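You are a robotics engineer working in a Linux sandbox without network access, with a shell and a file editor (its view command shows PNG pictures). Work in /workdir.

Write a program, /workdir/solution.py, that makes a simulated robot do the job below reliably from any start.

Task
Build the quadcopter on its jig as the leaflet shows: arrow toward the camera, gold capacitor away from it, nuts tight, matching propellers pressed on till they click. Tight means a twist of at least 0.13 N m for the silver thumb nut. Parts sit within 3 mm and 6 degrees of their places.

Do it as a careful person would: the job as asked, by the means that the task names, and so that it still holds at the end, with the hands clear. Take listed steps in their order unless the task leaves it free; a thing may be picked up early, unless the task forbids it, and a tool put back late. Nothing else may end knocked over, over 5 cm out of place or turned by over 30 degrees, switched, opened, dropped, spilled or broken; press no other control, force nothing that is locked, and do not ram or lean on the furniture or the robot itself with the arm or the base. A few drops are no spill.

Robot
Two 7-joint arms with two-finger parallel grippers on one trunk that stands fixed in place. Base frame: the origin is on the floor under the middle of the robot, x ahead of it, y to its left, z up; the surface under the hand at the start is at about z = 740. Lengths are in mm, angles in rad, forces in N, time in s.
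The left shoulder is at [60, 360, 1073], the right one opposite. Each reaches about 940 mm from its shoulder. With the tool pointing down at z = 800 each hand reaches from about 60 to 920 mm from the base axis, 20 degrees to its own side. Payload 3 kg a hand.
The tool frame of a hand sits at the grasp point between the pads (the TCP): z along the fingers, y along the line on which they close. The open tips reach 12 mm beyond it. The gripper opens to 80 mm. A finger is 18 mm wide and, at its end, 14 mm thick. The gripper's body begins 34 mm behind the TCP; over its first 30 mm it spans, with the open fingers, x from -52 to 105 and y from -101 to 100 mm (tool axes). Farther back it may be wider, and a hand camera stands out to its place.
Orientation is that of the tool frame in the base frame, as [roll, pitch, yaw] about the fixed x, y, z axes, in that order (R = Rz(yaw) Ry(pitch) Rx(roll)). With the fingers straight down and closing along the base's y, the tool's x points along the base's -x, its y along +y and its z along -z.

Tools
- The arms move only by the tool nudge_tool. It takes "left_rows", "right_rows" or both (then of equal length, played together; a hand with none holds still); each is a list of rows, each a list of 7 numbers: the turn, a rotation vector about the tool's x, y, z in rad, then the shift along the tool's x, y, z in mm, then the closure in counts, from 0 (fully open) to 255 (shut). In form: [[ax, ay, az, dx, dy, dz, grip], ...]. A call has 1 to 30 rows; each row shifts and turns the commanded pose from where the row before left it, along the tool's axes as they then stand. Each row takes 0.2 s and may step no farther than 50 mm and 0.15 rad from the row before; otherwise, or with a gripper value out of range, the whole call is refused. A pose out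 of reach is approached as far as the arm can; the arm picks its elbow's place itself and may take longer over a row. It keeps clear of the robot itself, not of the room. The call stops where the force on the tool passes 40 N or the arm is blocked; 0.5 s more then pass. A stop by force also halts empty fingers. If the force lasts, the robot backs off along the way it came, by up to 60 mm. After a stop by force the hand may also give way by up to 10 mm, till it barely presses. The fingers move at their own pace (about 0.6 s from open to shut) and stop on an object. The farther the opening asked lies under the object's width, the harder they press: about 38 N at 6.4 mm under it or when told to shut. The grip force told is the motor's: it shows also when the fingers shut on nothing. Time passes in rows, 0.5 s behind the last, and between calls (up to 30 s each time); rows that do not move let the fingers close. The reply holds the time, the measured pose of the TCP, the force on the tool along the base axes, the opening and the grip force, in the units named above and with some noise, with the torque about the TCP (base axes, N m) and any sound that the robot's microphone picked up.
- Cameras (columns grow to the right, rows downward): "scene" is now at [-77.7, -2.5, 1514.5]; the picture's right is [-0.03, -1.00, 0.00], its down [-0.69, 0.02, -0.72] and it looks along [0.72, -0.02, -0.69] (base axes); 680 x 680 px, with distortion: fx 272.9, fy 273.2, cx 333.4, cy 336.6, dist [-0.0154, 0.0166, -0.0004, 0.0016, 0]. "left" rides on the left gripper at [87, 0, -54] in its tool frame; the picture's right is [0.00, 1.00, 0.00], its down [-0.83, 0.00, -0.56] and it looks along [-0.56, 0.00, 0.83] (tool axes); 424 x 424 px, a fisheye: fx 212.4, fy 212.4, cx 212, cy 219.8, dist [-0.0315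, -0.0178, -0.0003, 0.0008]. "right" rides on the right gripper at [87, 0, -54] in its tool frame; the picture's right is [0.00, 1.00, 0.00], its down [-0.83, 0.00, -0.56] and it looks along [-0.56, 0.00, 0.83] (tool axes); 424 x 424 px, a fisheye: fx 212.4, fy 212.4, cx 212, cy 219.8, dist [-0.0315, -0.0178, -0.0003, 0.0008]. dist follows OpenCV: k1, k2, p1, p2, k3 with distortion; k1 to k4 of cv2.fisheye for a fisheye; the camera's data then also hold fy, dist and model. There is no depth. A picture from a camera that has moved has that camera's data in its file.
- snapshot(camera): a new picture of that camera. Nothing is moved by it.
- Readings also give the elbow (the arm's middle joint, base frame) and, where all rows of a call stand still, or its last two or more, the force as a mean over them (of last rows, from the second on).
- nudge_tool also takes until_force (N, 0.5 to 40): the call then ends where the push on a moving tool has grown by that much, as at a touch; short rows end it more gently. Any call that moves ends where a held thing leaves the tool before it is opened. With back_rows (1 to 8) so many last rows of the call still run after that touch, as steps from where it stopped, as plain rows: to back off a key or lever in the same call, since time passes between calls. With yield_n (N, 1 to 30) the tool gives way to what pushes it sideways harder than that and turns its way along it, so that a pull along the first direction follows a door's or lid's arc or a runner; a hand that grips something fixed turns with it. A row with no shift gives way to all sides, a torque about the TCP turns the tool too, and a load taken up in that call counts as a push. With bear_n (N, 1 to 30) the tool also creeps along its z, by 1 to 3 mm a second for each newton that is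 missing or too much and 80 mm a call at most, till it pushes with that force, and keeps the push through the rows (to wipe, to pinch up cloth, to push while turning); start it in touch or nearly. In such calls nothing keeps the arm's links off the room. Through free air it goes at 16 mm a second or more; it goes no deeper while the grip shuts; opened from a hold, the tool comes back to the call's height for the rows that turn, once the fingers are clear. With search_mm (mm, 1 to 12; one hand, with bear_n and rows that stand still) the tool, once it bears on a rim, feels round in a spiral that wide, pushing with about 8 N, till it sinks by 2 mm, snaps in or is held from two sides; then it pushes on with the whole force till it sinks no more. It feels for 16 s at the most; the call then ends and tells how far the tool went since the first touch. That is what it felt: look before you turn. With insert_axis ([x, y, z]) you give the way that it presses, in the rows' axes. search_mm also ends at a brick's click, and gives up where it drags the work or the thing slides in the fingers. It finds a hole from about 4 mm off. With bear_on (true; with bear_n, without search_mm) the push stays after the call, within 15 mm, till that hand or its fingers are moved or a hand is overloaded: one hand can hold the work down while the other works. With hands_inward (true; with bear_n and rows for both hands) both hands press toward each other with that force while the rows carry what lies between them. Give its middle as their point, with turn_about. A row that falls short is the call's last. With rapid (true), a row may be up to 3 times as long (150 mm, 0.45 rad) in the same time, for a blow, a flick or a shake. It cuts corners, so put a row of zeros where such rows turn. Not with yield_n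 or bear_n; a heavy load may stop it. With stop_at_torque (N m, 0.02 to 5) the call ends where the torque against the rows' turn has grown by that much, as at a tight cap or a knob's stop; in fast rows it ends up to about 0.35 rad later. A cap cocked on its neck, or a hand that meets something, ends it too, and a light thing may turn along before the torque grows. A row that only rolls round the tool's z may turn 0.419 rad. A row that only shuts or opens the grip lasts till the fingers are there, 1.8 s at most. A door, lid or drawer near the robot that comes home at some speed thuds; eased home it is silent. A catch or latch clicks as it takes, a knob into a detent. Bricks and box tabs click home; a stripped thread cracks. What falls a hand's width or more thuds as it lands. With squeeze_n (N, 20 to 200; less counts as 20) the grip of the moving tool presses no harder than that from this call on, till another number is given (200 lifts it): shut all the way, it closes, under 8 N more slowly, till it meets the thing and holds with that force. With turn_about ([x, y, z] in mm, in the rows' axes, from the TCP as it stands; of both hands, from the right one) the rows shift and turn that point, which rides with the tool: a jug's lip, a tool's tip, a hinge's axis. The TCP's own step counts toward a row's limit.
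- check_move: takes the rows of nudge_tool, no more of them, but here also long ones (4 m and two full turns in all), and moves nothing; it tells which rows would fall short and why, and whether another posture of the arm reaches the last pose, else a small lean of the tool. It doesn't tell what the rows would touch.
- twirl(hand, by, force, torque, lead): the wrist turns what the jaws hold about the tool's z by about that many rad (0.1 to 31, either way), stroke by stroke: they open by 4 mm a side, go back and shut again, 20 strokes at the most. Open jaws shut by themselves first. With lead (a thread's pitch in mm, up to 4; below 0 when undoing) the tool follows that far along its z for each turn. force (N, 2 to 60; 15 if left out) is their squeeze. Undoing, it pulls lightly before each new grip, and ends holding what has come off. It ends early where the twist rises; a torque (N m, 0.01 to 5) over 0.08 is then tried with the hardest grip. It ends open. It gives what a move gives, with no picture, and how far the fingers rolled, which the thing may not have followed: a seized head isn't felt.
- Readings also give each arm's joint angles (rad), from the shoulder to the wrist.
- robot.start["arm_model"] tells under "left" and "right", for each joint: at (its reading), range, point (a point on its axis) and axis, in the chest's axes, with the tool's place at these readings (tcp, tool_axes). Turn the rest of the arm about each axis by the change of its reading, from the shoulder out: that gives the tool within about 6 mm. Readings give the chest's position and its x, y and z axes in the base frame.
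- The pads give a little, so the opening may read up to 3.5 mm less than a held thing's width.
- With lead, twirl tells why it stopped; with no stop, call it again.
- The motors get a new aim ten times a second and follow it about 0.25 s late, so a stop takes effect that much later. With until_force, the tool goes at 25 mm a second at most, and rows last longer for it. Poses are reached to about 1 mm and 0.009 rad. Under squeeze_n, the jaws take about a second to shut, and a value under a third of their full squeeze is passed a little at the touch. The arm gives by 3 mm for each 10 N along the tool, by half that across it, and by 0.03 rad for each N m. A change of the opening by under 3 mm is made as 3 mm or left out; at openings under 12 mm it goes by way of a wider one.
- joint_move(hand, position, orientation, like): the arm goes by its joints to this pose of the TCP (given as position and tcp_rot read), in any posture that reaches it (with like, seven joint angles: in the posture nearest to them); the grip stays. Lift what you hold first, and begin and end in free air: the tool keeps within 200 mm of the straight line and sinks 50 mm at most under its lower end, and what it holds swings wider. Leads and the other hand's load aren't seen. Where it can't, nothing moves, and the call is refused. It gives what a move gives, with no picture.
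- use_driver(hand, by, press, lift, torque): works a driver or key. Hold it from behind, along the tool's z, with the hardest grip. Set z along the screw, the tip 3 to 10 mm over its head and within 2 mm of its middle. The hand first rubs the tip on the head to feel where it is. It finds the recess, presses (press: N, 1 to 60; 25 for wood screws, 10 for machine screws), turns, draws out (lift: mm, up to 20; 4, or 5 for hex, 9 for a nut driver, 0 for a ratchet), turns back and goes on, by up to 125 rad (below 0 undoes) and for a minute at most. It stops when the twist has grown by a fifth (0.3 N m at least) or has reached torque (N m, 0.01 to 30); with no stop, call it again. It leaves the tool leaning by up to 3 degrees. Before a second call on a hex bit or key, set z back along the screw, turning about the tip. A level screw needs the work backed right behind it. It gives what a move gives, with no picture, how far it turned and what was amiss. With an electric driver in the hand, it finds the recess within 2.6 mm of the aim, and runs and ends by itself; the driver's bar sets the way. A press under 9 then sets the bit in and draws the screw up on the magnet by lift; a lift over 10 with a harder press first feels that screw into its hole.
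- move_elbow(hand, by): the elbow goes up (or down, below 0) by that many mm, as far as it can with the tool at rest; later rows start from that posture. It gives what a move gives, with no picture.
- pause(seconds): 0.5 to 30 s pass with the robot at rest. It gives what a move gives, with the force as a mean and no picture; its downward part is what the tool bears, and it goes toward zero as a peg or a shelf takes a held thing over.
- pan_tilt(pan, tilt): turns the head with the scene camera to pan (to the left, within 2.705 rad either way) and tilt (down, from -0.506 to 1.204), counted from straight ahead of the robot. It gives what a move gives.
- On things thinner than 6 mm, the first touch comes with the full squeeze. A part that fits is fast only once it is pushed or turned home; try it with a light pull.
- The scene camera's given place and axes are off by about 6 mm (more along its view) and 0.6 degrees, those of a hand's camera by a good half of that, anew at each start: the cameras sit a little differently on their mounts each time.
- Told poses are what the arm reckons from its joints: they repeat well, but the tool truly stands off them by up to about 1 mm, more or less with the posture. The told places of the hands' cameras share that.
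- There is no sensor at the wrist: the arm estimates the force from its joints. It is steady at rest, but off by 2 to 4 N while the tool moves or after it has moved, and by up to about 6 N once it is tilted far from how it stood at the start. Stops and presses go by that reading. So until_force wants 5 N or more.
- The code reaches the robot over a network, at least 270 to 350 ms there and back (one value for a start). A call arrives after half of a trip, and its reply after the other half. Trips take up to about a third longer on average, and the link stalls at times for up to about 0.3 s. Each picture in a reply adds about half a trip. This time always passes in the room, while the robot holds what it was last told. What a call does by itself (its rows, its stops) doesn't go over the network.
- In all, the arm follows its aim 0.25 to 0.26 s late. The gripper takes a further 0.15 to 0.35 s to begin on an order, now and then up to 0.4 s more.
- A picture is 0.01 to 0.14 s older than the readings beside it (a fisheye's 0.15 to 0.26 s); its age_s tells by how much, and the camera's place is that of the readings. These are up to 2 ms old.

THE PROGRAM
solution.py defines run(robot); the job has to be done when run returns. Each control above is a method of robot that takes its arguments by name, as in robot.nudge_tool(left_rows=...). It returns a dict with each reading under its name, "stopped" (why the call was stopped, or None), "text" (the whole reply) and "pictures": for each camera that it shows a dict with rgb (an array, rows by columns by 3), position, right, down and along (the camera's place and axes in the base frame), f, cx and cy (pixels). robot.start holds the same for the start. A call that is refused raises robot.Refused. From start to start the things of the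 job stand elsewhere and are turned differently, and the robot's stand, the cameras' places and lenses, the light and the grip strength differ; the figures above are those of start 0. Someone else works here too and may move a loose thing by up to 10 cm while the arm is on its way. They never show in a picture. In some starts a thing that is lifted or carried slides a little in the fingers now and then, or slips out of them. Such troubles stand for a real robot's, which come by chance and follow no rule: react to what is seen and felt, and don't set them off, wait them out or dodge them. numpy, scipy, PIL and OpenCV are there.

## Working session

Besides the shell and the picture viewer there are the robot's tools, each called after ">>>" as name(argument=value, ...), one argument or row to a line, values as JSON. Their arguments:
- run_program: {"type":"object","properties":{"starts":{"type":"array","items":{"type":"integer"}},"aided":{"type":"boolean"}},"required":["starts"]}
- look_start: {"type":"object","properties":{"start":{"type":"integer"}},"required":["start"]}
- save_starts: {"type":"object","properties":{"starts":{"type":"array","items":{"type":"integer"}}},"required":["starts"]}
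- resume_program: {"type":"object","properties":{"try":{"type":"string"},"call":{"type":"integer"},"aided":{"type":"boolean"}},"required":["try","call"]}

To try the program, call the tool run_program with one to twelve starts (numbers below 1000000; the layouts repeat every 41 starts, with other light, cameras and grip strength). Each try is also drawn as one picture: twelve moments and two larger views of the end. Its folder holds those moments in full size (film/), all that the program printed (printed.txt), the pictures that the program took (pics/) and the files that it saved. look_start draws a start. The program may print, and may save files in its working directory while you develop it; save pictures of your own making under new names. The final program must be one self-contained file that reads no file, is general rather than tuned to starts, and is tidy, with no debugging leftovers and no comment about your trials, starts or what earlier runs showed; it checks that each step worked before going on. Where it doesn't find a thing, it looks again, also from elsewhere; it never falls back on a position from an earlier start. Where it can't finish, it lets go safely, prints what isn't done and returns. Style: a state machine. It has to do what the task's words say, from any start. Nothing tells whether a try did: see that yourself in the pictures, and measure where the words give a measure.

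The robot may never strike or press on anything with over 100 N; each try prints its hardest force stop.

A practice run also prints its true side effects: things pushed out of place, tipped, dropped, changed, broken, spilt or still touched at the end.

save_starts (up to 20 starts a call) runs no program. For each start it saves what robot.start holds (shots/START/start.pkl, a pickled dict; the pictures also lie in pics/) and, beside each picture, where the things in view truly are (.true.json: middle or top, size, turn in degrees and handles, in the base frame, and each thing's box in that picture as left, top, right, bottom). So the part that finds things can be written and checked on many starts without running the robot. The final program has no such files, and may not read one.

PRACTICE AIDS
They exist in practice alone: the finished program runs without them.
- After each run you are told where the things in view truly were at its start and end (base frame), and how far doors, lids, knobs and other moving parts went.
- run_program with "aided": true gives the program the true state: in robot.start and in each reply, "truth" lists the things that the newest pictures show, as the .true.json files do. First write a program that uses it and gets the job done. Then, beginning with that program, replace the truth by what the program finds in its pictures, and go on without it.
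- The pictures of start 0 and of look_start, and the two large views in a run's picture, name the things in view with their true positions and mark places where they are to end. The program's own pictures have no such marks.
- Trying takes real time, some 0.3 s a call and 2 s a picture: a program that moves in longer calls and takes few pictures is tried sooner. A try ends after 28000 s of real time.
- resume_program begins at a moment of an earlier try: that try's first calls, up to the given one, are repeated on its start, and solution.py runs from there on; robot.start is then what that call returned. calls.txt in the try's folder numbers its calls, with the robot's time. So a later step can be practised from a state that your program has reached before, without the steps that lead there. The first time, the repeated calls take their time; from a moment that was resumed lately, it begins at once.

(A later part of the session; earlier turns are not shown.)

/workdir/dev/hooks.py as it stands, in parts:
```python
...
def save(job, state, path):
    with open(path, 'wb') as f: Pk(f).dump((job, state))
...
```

View /workdir/runs/044_start40/film.png

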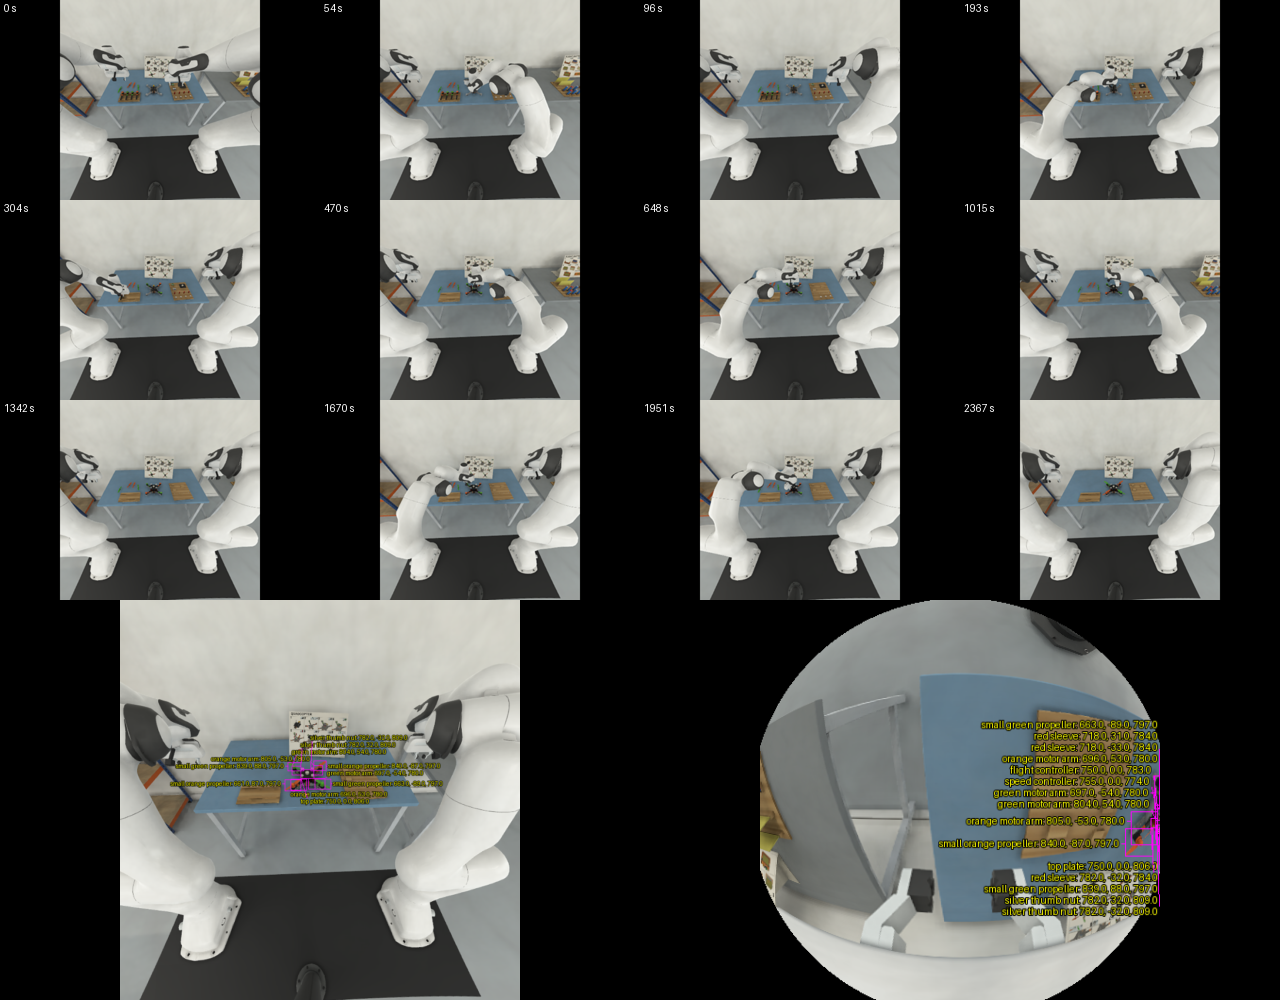

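View /workdir/runs/044_start103/film.png

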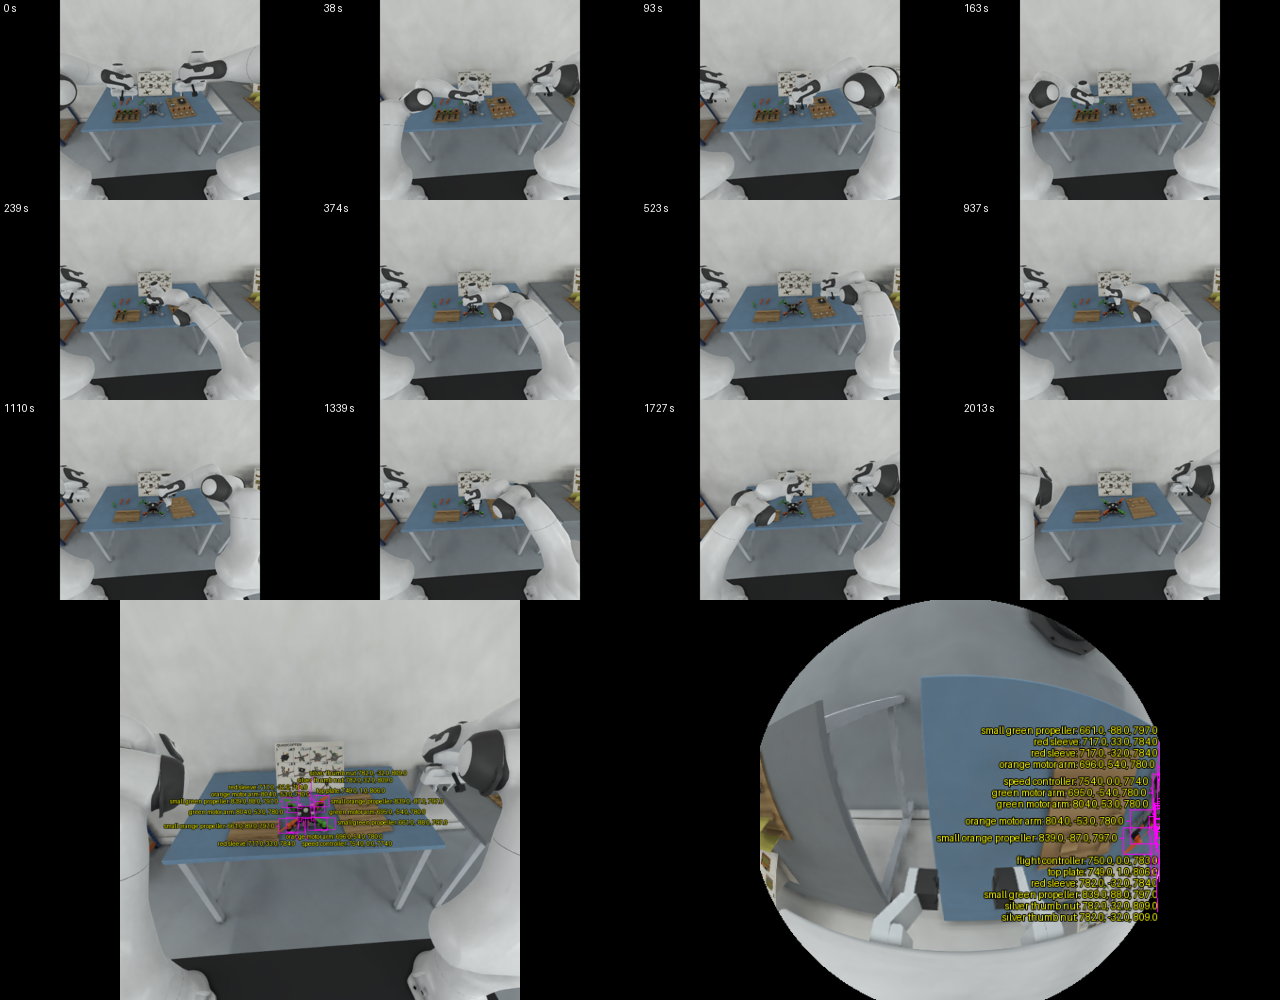

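```bash
cd /workdir; ls runs/044_start103 runs/044_start103/film; ls runs/044_start103/pics | tail -8; for s in 40 28 29 33 36 103; do echo $s $(grep -c twirl runs/044_start$s/calls.txt) $(grep -c joint_move runs/044_start$s/calls.txt); done; head -5 runs/044_start103/calls.txt; df -h /workdir | tail -1
```

```text
runs/044_start103:
calls.txt
film
film.png
pics
printed.txt
solution.py

runs/044_start103/film:
00_0s.png
01_38s.png
02_93s.png
03_163s.png
04_239s.png
05_374s.png
06_523s.png
07_937s.png
08_1110s.png
09_1339s.png
10_1727s.png
11_2013s.png
771_left.json
771_left.png
775_left.json
775_left.png
778_left.json
778_left.png
780_left.json
780_left.png
40 27 0
28 24 0
29 20 0
33 20 0
36 24 0
103 20 0
1 3.5 s nudge_tool
2 4.5 s nudge_tool
3 5.4 s nudge_tool
4 6.4 s nudge_tool
5 9.2 s nudge_tool
/dev/vda        252G   22G   60G  27% /
```

```bash
cd /workdir; cat > dev/last.py <<'E'
import sys, glob, os
from PIL import Image, ImageDraw
runs = sys.argv[2:]
W = 420
out = Image.new('RGB', (W * 4, W * ((len(runs) + 1) // 2)))
for i, r in enumerate(runs):
    fs = sorted(glob.glob(f'runs/{r}/pics/*.png'), key=lambda f: int(os.path.basename(f).split('_')[0]))
    for j, f in enumerate((fs[-3], fs[-1])):
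        im = Image.open(f).convert('RGB').crop((82, 50, 342, 310)).resize((W, W), Image.LANCZOS)
        ImageDraw.Draw(im).text((4, 4), r + ' ' + os.path.basename(f), fill=(255, 255, 0))
        out.paste(im, (W * (2 * (i % 2) + j), W * (i // 2)))
out.save(sys.argv[1])
E
python3 dev/last.py /tmp/last044.png 044_start40 044_start28 044_start29 044_start33 044_start36 044_start103
```

```text
(no output)
```

View /tmp/last044.png

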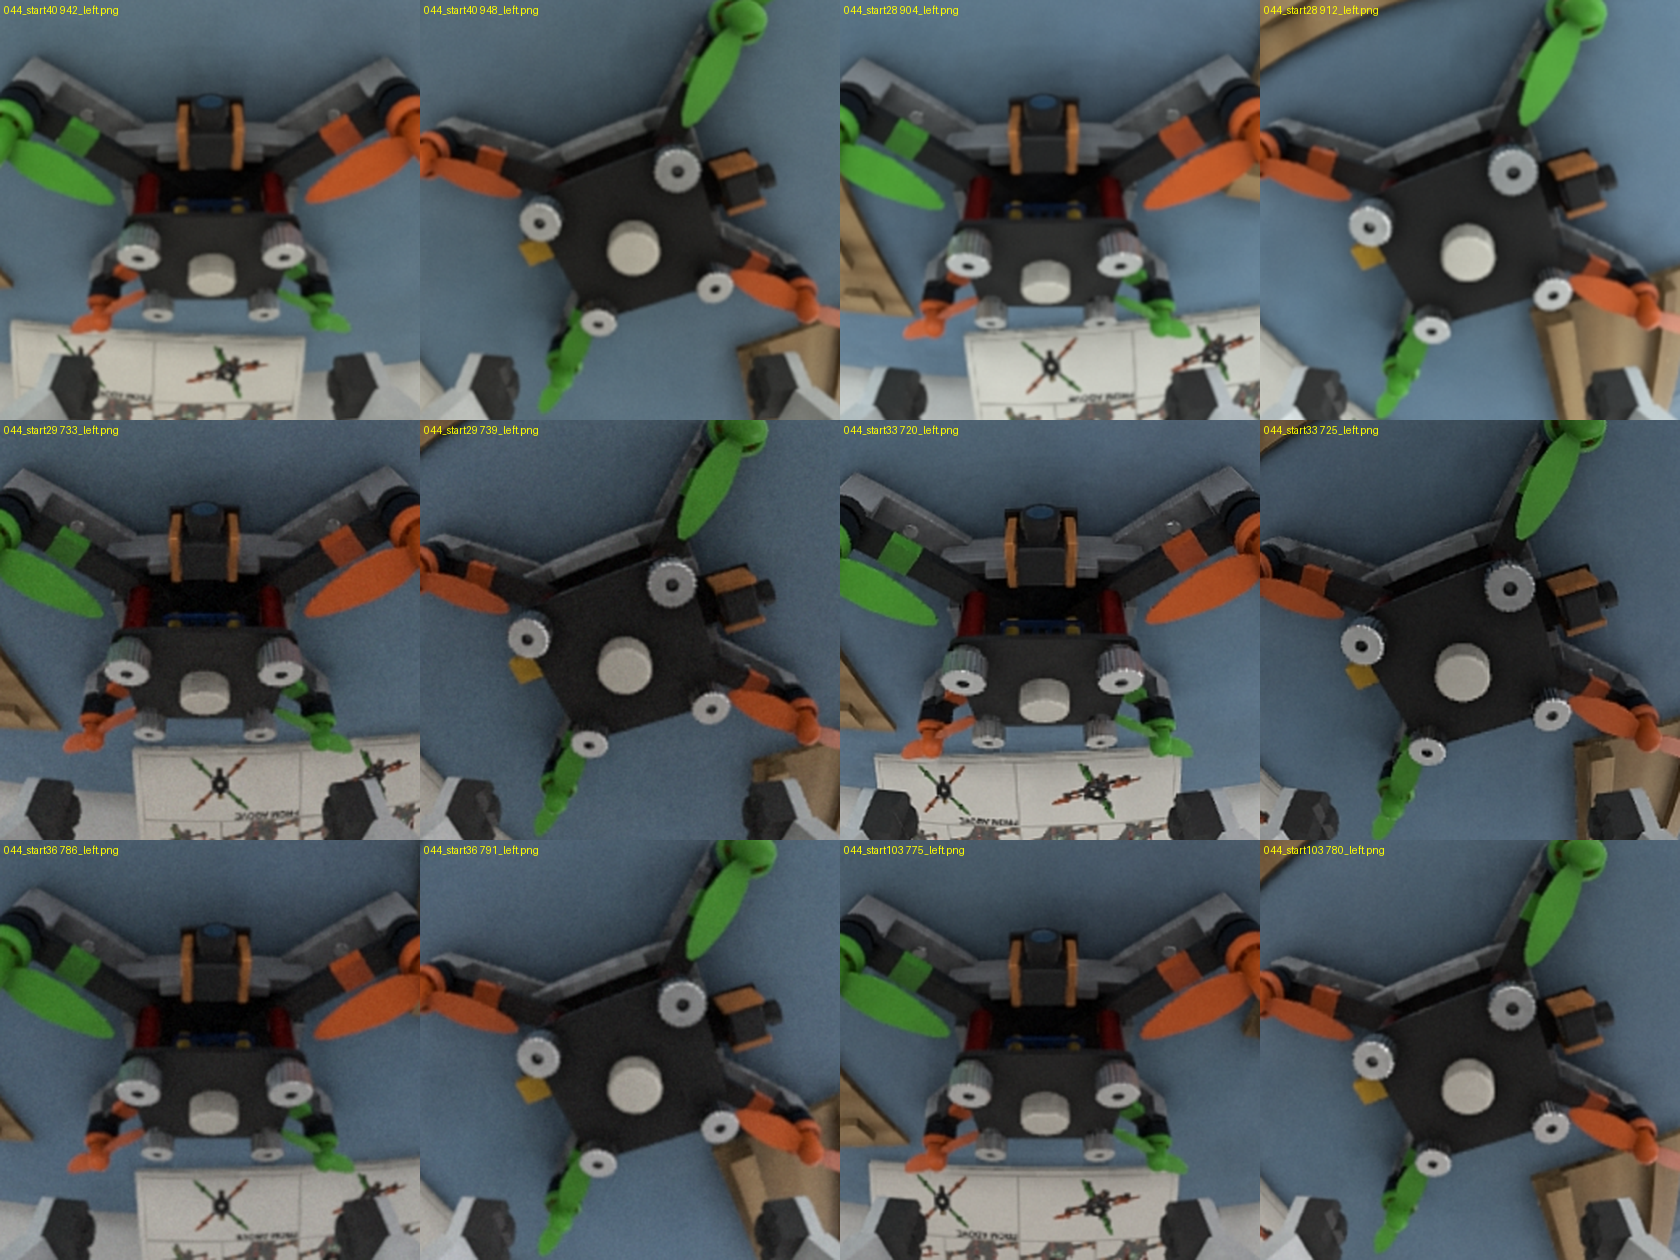

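>>> run_program(
  starts=[130,214,345,432,517,39],
)

```text
start 130: the program ran to its end; ended at 1918 s after 662 calls; force stops 0; side effects: none; picture: runs/045_start130/film.png
truly, at the start (base frame, mm): orange motor arm middle [628.0, 425.0, 778.0], turned 7.0 degrees; green motor arm middle [635.0, 365.0, 778.0], turned 7.0 degrees; orange motor arm middle [649.0, 246.0, 778.0], turned 7.0 degrees; green motor arm middle [642.0, 306.0, 778.0], turned 7.0 degrees; speed controller middle [791.0, -299.0, 763.0], turned -108.0 degrees; flight controller middle [873.0, -325.0, 763.0], turned -108.0 degrees; top plate middle [796.0, -432.0, 765.0], turned -108.0 degrees; red sleeve middle [716.0, -258.0, 763.0], turned -108.0 degrees; red sleeve middle [697.0, -315.0, 763.0], turned -108.0 degrees; red sleeve middle [679.0, -372.0, 763.0], turned -108.0 degrees; red sleeve middle [660.0, -429.0, 763.0], turned -108.0 degrees; small orange propeller middle [822.0, 332.0, 750.0], turned -3.0 degrees; small green propeller middle [820.0, 459.0, 750.0], turned 16.0 degrees; small orange propeller middle [841.0, 292.0, 750.0], turned -3.0 degrees; small green propeller middle [801.0, 231.0, 750.0], turned 3.0 degrees; silver thumb nut middle [654.0, -238.0, 755.0], turned 162.0 degrees
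truly, at the end (base frame, mm): orange motor arm middle [697.0, 54.0, 780.0], turned 134.0 degrees; green motor arm middle [696.0, -54.0, 780.0], turned -135.0 degrees; orange motor arm middle [804.0, -53.0, 780.0], turned -44.0 degrees; green motor arm middle [803.0, 54.0, 780.0], turned 46.0 degrees; speed controller middle [753.0, -1.0, 774.0], turned -90.0 degrees; flight controller middle [749.0, -1.0, 783.0], turned -90.0 degrees; top plate middle [749.0, 0.0, 806.0], turned -90.0 degrees; red sleeve middle [782.0, -32.0, 784.0], turned -124.0 degrees; red sleeve middle [718.0, -33.0, 784.0], turned -96.0 degrees; red sleeve middle [718.0, 32.0, 784.0], turned -115.0 degrees; small orange propeller middle [662.0, 89.0, 797.0], turned -46.0 degrees; small green propeller middle [837.0, 89.0, 797.0], turned 46.0 degrees; small orange propeller middle [839.0, -87.0, 797.0], turned -45.0 degrees; small green propeller middle [662.0, -89.0, 797.0], turned 45.0 degrees; silver thumb nut middle [782.0, 32.0, 809.0], turned 142.0 degrees; silver thumb nut middle [782.0, -32.0, 809.0], turned 123.0 degrees
The quadcopter is built.

start 214: the program ran to its end; ended at 2127 s after 776 calls; force stops 0; side effects: none; picture: runs/045_start214/film.png
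truly, at the start (base frame, mm): orange motor arm middle [650.0, 433.0, 778.0], turned -5.0 degrees; green motor arm middle [645.0, 373.0, 778.0], turned -5.0 degrees; orange motor arm middle [635.0, 253.0, 778.0], turned -5.0 degrees; green motor arm middle [640.0, 313.0, 778.0], turned -5.0 degrees; speed controller middle [754.0, -215.0, 763.0], turned -75.0 degrees; flight controller middle [837.0, -193.0, 763.0], turned -75.0 degrees; top plate middle [830.0, -324.0, 765.0], turned -75.0 degrees; red sleeve middle [669.0, -222.0, 763.0], turned -75.0 degrees; red sleeve middle [684.0, -280.0, 763.0], turned -75.0 degrees; red sleeve middle [700.0, -338.0, 763.0], turned -75.0 degrees; red sleeve middle [715.0, -396.0, 763.0], turned -75.0 degrees; small orange propeller middle [804.0, 346.0, 750.0], turned 21.0 degrees; small green propeller middle [833.0, 428.0, 750.0], turned -17.0 degrees; small orange propeller middle [855.0, 163.0, 750.0], turned -12.0 degrees; small green propeller middle [880.0, 225.0, 750.0], turned 12.0 degrees; silver thumb nut middle [606.0, -239.0, 755.0], turned -165.0 degrees
truly, at the end (base frame, mm): orange motor arm middle [696.0, 53.0, 780.0], turned 136.0 degrees; green motor arm middle [696.0, -54.0, 780.0], turned -135.0 degrees; orange motor arm middle [804.0, -53.0, 780.0], turned -45.0 degrees; green motor arm middle [803.0, 54.0, 780.0], turned 45.0 degrees; speed controller middle [754.0, 0.0, 774.0], turned -90.0 degrees; flight controller middle [750.0, 0.0, 783.0], turned -90.0 degrees; top plate middle [750.0, 0.0, 806.0], turned -90.0 degrees; red sleeve middle [782.0, -31.0, 784.0], turned -93.0 degrees; red sleeve middle [718.0, -32.0, 784.0], turned -66.0 degrees; red sleeve middle [718.0, 32.0, 784.0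], turned -90.0 degrees; small orange propeller middle [661.0, 88.0, 797.0], turned -44.0 degrees; small green propeller middle [838.0, 88.0, 797.0], turned 44.0 degrees; small orange propeller middle [839.0, -87.0, 797.0], turned -46.0 degrees; small green propeller middle [661.0, -88.0, 797.0], turned 44.0 degrees; silver thumb nut middle [782.0, 32.0, 809.0], turned 167.0 degrees; silver thumb nut middle [782.0, -32.0, 809.0], turned 153.0 degrees
The quadcopter is built.

start 345: the program ran to its end; ended at 1950 s after 658 calls; force stops 0; side effects: none; picture: runs/045_start345/film.png
truly, at the start (base frame, mm): orange motor arm middle [668.0, 401.0, 778.0], turned 1.0 degrees; green motor arm middle [670.0, 341.0, 778.0], turned 1.0 degrees; orange motor arm middle [673.0, 221.0, 778.0], turned 1.0 degrees; green motor arm middle [671.0, 281.0, 778.0], turned 1.0 degrees; speed controller middle [782.0, -226.0, 763.0], turned -80.0 degrees; flight controller middle [866.0, -212.0, 763.0], turned -80.0 degrees; top plate middle [848.0, -341.0, 765.0], turned -80.0 degrees; red sleeve middle [696.0, -225.0, 763.0], turned -80.0 degrees; red sleeve middle [706.0, -284.0, 763.0], turned -80.0 degrees; red sleeve middle [716.0, -343.0, 763.0], turned -80.0 degrees; red sleeve middle [726.0, -403.0, 763.0], turned -80.0 degrees; small orange propeller middle [909.0, 358.0, 750.0], turned -3.0 degrees; small green propeller middle [824.0, 419.0, 750.0], turned -5.0 degrees; small orange propeller middle [826.0, 302.0, 750.0], turned -13.0 degrees; small green propeller middle [846.0, 230.0, 750.0], turned -6.0 degrees; silver thumb nut middle [632.0, -236.0, 755.0], turned -170.0 degrees
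truly, at the end (base frame, mm): orange motor arm middle [697.0, 54.0, 780.0], turned 134.0 degrees; green motor arm middle [696.0, -54.0, 780.0], turned -135.0 degrees; orange motor arm middle [804.0, -53.0, 780.0], turned -44.0 degrees; green motor arm middle [804.0, 53.0, 780.0], turned 44.0 degrees; speed controller middle [753.0, 0.0, 774.0], turned -90.0 degrees; flight controller middle [749.0, 0.0, 783.0], turned -90.0 degrees; top plate middle [750.0, 0.0, 806.0], turned -90.0 degrees; red sleeve middle [781.0, -32.0, 784.0], turned -107.0 degrees; red sleeve middle [718.0, -32.0, 784.0], turned -67.0 degrees; red sleeve middle [718.0, 32.0, 784.0], turned -84.0 degrees; small orange propeller middle [663.0, 89.0, 797.0], turned -46.0 degrees; small green propeller middle [839.0, 87.0, 797.0], turned 44.0 degrees; small orange propeller middle [839.0, -87.0, 797.0], turned -45.0 degrees; small green propeller middle [661.0, -88.0, 797.0], turned -136.0 degrees; silver thumb nut middle [782.0, 32.0, 809.0], turned 166.0 degrees; silver thumb nut middle [782.0, -32.0, 809.0], turned 136.0 degrees
near right propeller: the part has slid in the fingers
The quadcopter is built.

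start 432: the program ran to its end; ended at 1895 s after 633 calls; force stops 0; side effects: none; picture: runs/045_start432/film.png
truly, at the start (base frame, mm): orange motor arm middle [653.0, 318.0, 778.0], turned 0.0 degrees; green motor arm middle [653.0, 258.0, 778.0], turned 0.0 degrees; orange motor arm middle [652.0, 138.0, 778.0], turned 0.0 degrees; green motor arm middle [653.0, 198.0, 778.0], turned 0.0 degrees; speed controller middle [822.0, -208.0, 763.0], turned -105.0 degrees; flight controller middle [905.0, -230.0, 763.0], turned -105.0 degrees; top plate middle [833.0, -340.0, 765.0], turned -105.0 degrees; red sleeve middle [745.0, -171.0, 763.0], turned -105.0 degrees; red sleeve middle [729.0, -229.0, 763.0], turned -105.0 degrees; red sleeve middle [713.0, -286.0, 763.0], turned -105.0 degrees; red sleeve middle [697.0, -344.0, 763.0], turned -105.0 degrees; small orange propeller middle [901.0, 338.0, 750.0], turned 9.0 degrees; small green propeller middle [899.0, 414.0, 750.0], turned 17.0 degrees; small orange propeller middle [818.0, 169.0, 750.0], turned -7.0 degrees; small green propeller middle [814.0, 271.0, 750.0], turned 4.0 degrees; silver thumb nut middle [682.0, -154.0, 755.0], turned 165.0 degrees
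truly, at the end (base frame, mm): orange motor arm middle [697.0, 54.0, 780.0], turned 134.0 degrees; green motor arm middle [696.0, -53.0, 780.0], turned -136.0 degrees; orange motor arm middle [803.0, -54.0, 780.0], turned -44.0 degrees; green motor arm middle [805.0, 53.0, 780.0], turned 44.0 degrees; speed controller middle [754.0, -1.0, 774.0], turned -91.0 degrees; flight controller middle [750.0, 0.0, 783.0], turned -91.0 degrees; top plate middle [750.0, 0.0, 806.0], turned -91.0 degrees; red sleeve middle [781.0, -32.0, 784.0], turned -129.0 degrees; red sleeve middle [718.0, -32.0, 784.0], turned -99.0 degrees; red sleeve middle [718.0, 32.0, 784.0], turned -128.0 degrees; small orange propeller middle [663.0, 89.0, 797.0], turned -46.0 degrees; small green propeller middle [840.0, 87.0, 797.0], turned 46.0 degrees; small orange propeller middle [838.0, -88.0, 797.0], turned 134.0 degrees; small green propeller middle [661.0, -87.0, 797.0], turned 44.0 degrees; silver thumb nut middle [782.0, 31.0, 809.0], turned 131.0 degrees; silver thumb nut middle [782.0, -33.0, 809.0], turned 137.0 degrees
The quadcopter is built.

start 517: the program ran to its end; ended at 2317 s after 832 calls; force stops 0; side effects: none; picture: runs/045_start517/film.png
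truly, at the start (base frame, mm): orange motor arm middle [670.0, 327.0, 778.0], turned -9.0 degrees; green motor arm middle [661.0, 268.0, 778.0], turned -9.0 degrees; orange motor arm middle [641.0, 150.0, 778.0], turned -9.0 degrees; green motor arm middle [651.0, 209.0, 778.0], turned -9.0 degrees; speed controller middle [751.0, -240.0, 763.0], turned -93.0 degrees; flight controller middle [837.0, -244.0, 763.0], turned -93.0 degrees; top plate middle [791.0, -367.0, 765.0], turned -93.0 degrees; red sleeve middle [668.0, -221.0, 763.0], turned -93.0 degrees; red sleeve middle [665.0, -281.0, 763.0], turned -93.0 degrees; red sleeve middle [662.0, -341.0, 763.0], turned -93.0 degrees; red sleeve middle [659.0, -401.0, 763.0], turned -93.0 degrees; small orange propeller middle [876.0, 343.0, 750.0], turned 6.0 degrees; small green propeller middle [843.0, 434.0, 750.0], turned -29.0 degrees; small orange propeller middle [826.0, 285.0, 750.0], turned 10.0 degrees; small green propeller middle [846.0, 195.0, 750.0], turned -18.0 degrees; silver thumb nut middle [603.0, -218.0, 755.0], turned 177.0 degrees
truly, at the end (base frame, mm): orange motor arm middle [696.0, 54.0, 780.0], turned 135.0 degrees; green motor arm middle [696.0, -53.0, 780.0], turned -135.0 degrees; orange motor arm middle [804.0, -53.0, 780.0], turned -44.0 degrees; green motor arm middle [804.0, 53.0, 780.0], turned 45.0 degrees; speed controller middle [754.0, 0.0, 774.0], turned -91.0 degrees; flight controller middle [750.0, 0.0, 783.0], turned -91.0 degrees; top plate middle [750.0, 0.0, 806.0], turned -90.0 degrees; red sleeve middle [782.0, -32.0, 784.0], turned -119.0 degrees; red sleeve middle [717.0, -32.0, 784.0], turned -79.0 degrees; red sleeve middle [718.0, 32.0, 784.0],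 turned -103.0 degrees; small orange propeller middle [661.0, 88.0, 797.0], turned -45.0 degrees; small green propeller middle [839.0, 88.0, 797.0], turned 44.0 degrees; small orange propeller middle [839.0, -87.0, 797.0], turned -45.0 degrees; small green propeller middle [661.0, -88.0, 797.0], turned 44.0 degrees; silver thumb nut middle [782.0, 32.0, 809.0], turned -180.0 degrees; silver thumb nut middle [782.0, -32.0, 809.0], turned 117.0 degrees
far right nut: the part isn't where it was seen
far right propeller: the part slipped out of the fingers
The quadcopter is built.

start 39: the program ran to its end; ended at 2033 s after 715 calls; force stops 0; side effects: none; picture: runs/045_start39/film.png
truly, at the start (base frame, mm): orange motor arm middle [657.0, 363.0, 778.0], turned 0.0 degrees; green motor arm middle [657.0, 303.0, 778.0], turned 0.0 degrees; orange motor arm middle [657.0, 183.0, 778.0], turned 0.0 degrees; green motor arm middle [657.0, 243.0, 778.0], turned 0.0 degrees; speed controller middle [807.0, -294.0, 763.0], turned -111.0 degrees; flight controller middle [887.0, -325.0, 763.0], turned -111.0 degrees; top plate middle [804.0, -427.0, 765.0], turned -111.0 degrees; red sleeve middle [734.0, -249.0, 763.0], turned -111.0 degrees; red sleeve middle [712.0, -305.0, 763.0], turned -111.0 degrees; red sleeve middle [690.0, -361.0, 763.0], turned -111.0 degrees; red sleeve middle [668.0, -417.0, 763.0], turned -111.0 degrees; small orange propeller middle [828.0, 346.0, 750.0], turned 3.0 degrees; small green propeller middle [701.0, 441.0, 750.0], turned -6.0 degrees; small orange propeller middle [827.0, 274.0, 750.0], turned 7.0 degrees; small green propeller middle [814.0, 113.0, 750.0], turned 20.0 degrees; silver thumb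 nut middle [673.0, -226.0, 755.0], turned 159.0 degrees
truly, at the end (base frame, mm): orange motor arm middle [697.0, 54.0, 780.0], turned 134.0 degrees; green motor arm middle [696.0, -54.0, 780.0], turned -135.0 degrees; orange motor arm middle [803.0, -54.0, 780.0], turned -45.0 degrees; green motor arm middle [803.0, 54.0, 780.0], turned 45.0 degrees; speed controller middle [754.0, 0.0, 774.0], turned -91.0 degrees; flight controller middle [750.0, 0.0, 783.0], turned -91.0 degrees; top plate middle [750.0, 0.0, 806.0], turned -90.0 degrees; red sleeve middle [782.0, -32.0, 784.0], turned -132.0 degrees; red sleeve middle [719.0, 33.0, 784.0], turned -152.0 degrees; red sleeve middle [718.0, -32.0, 784.0], turned -90.0 degrees; small orange propeller middle [663.0, 90.0, 797.0], turned -47.0 degrees; small green propeller middle [838.0, 89.0, 797.0], turned 46.0 degrees; small orange propeller middle [838.0, -88.0, 797.0], turned -45.0 degrees; small green propeller middle [661.0, -89.0, 797.0], turned 46.0 degrees; silver thumb nut middle [782.0, 32.0, 809.0], turned 140.0 degrees; silver thumb nut middle [782.0, -32.0, 809.0], turned 109.0 degrees
near right sleeve: the part slipped out of the fingers
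The quadcopter is built.
```

```bash
cd /workdir; python3 dev/last.py /tmp/last045.png 045_start130 045_start214 045_start345 045_start432 045_start517 045_start39; md5sum solution.py runs/04[45]_start*/solution.py | cut -c1-32 | sort | uniq -c
```

```text
     13 bbaf221b3599783eb258fef2f64d0ede
```

View /tmp/last045.png

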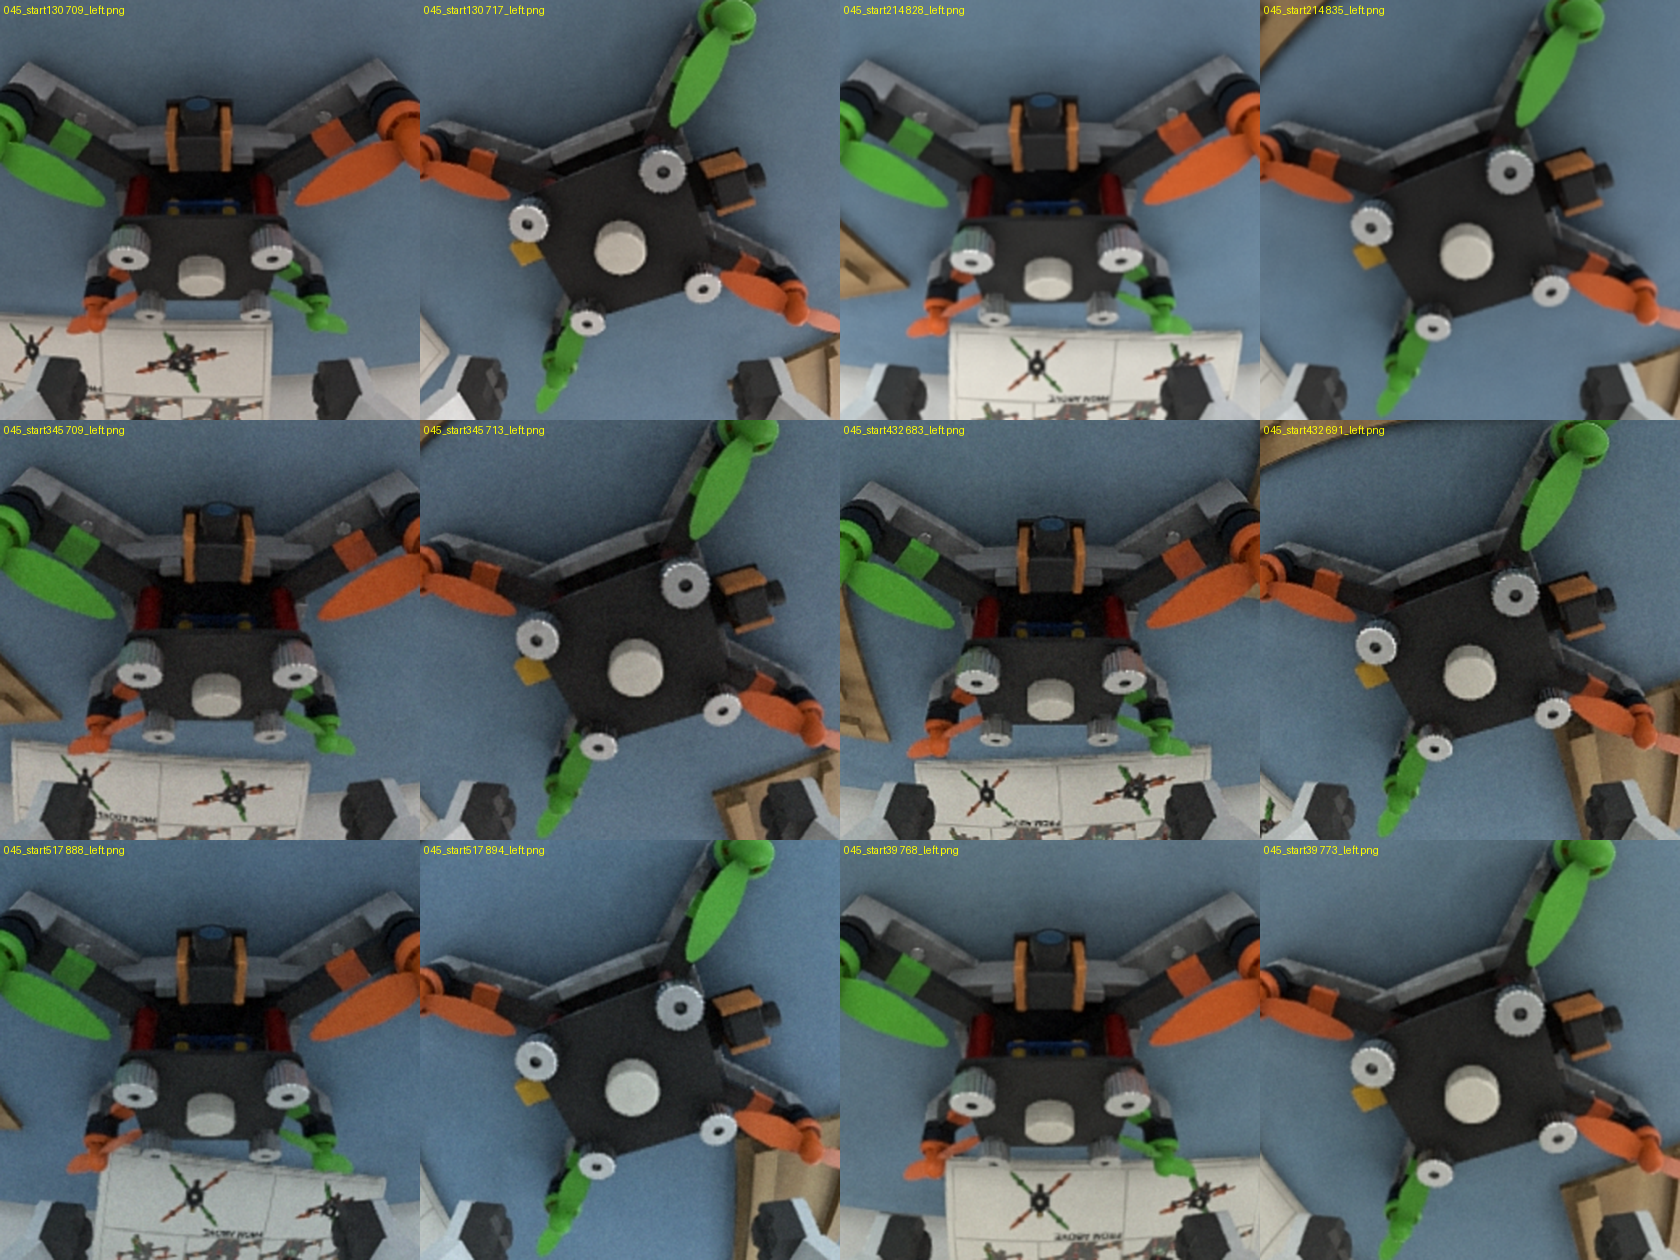

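View /workdir/runs/045_start39/film.png

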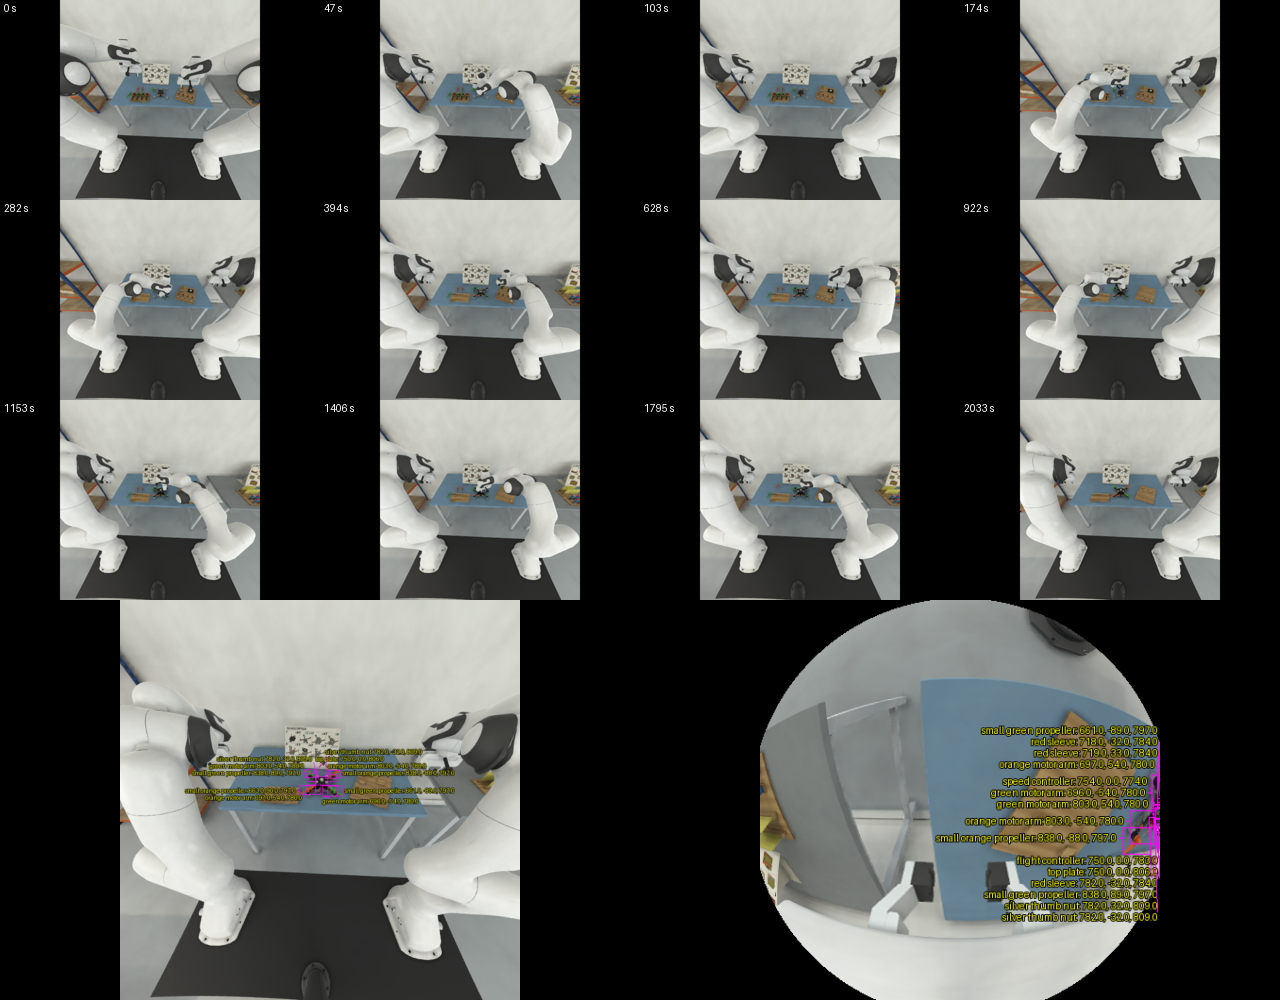

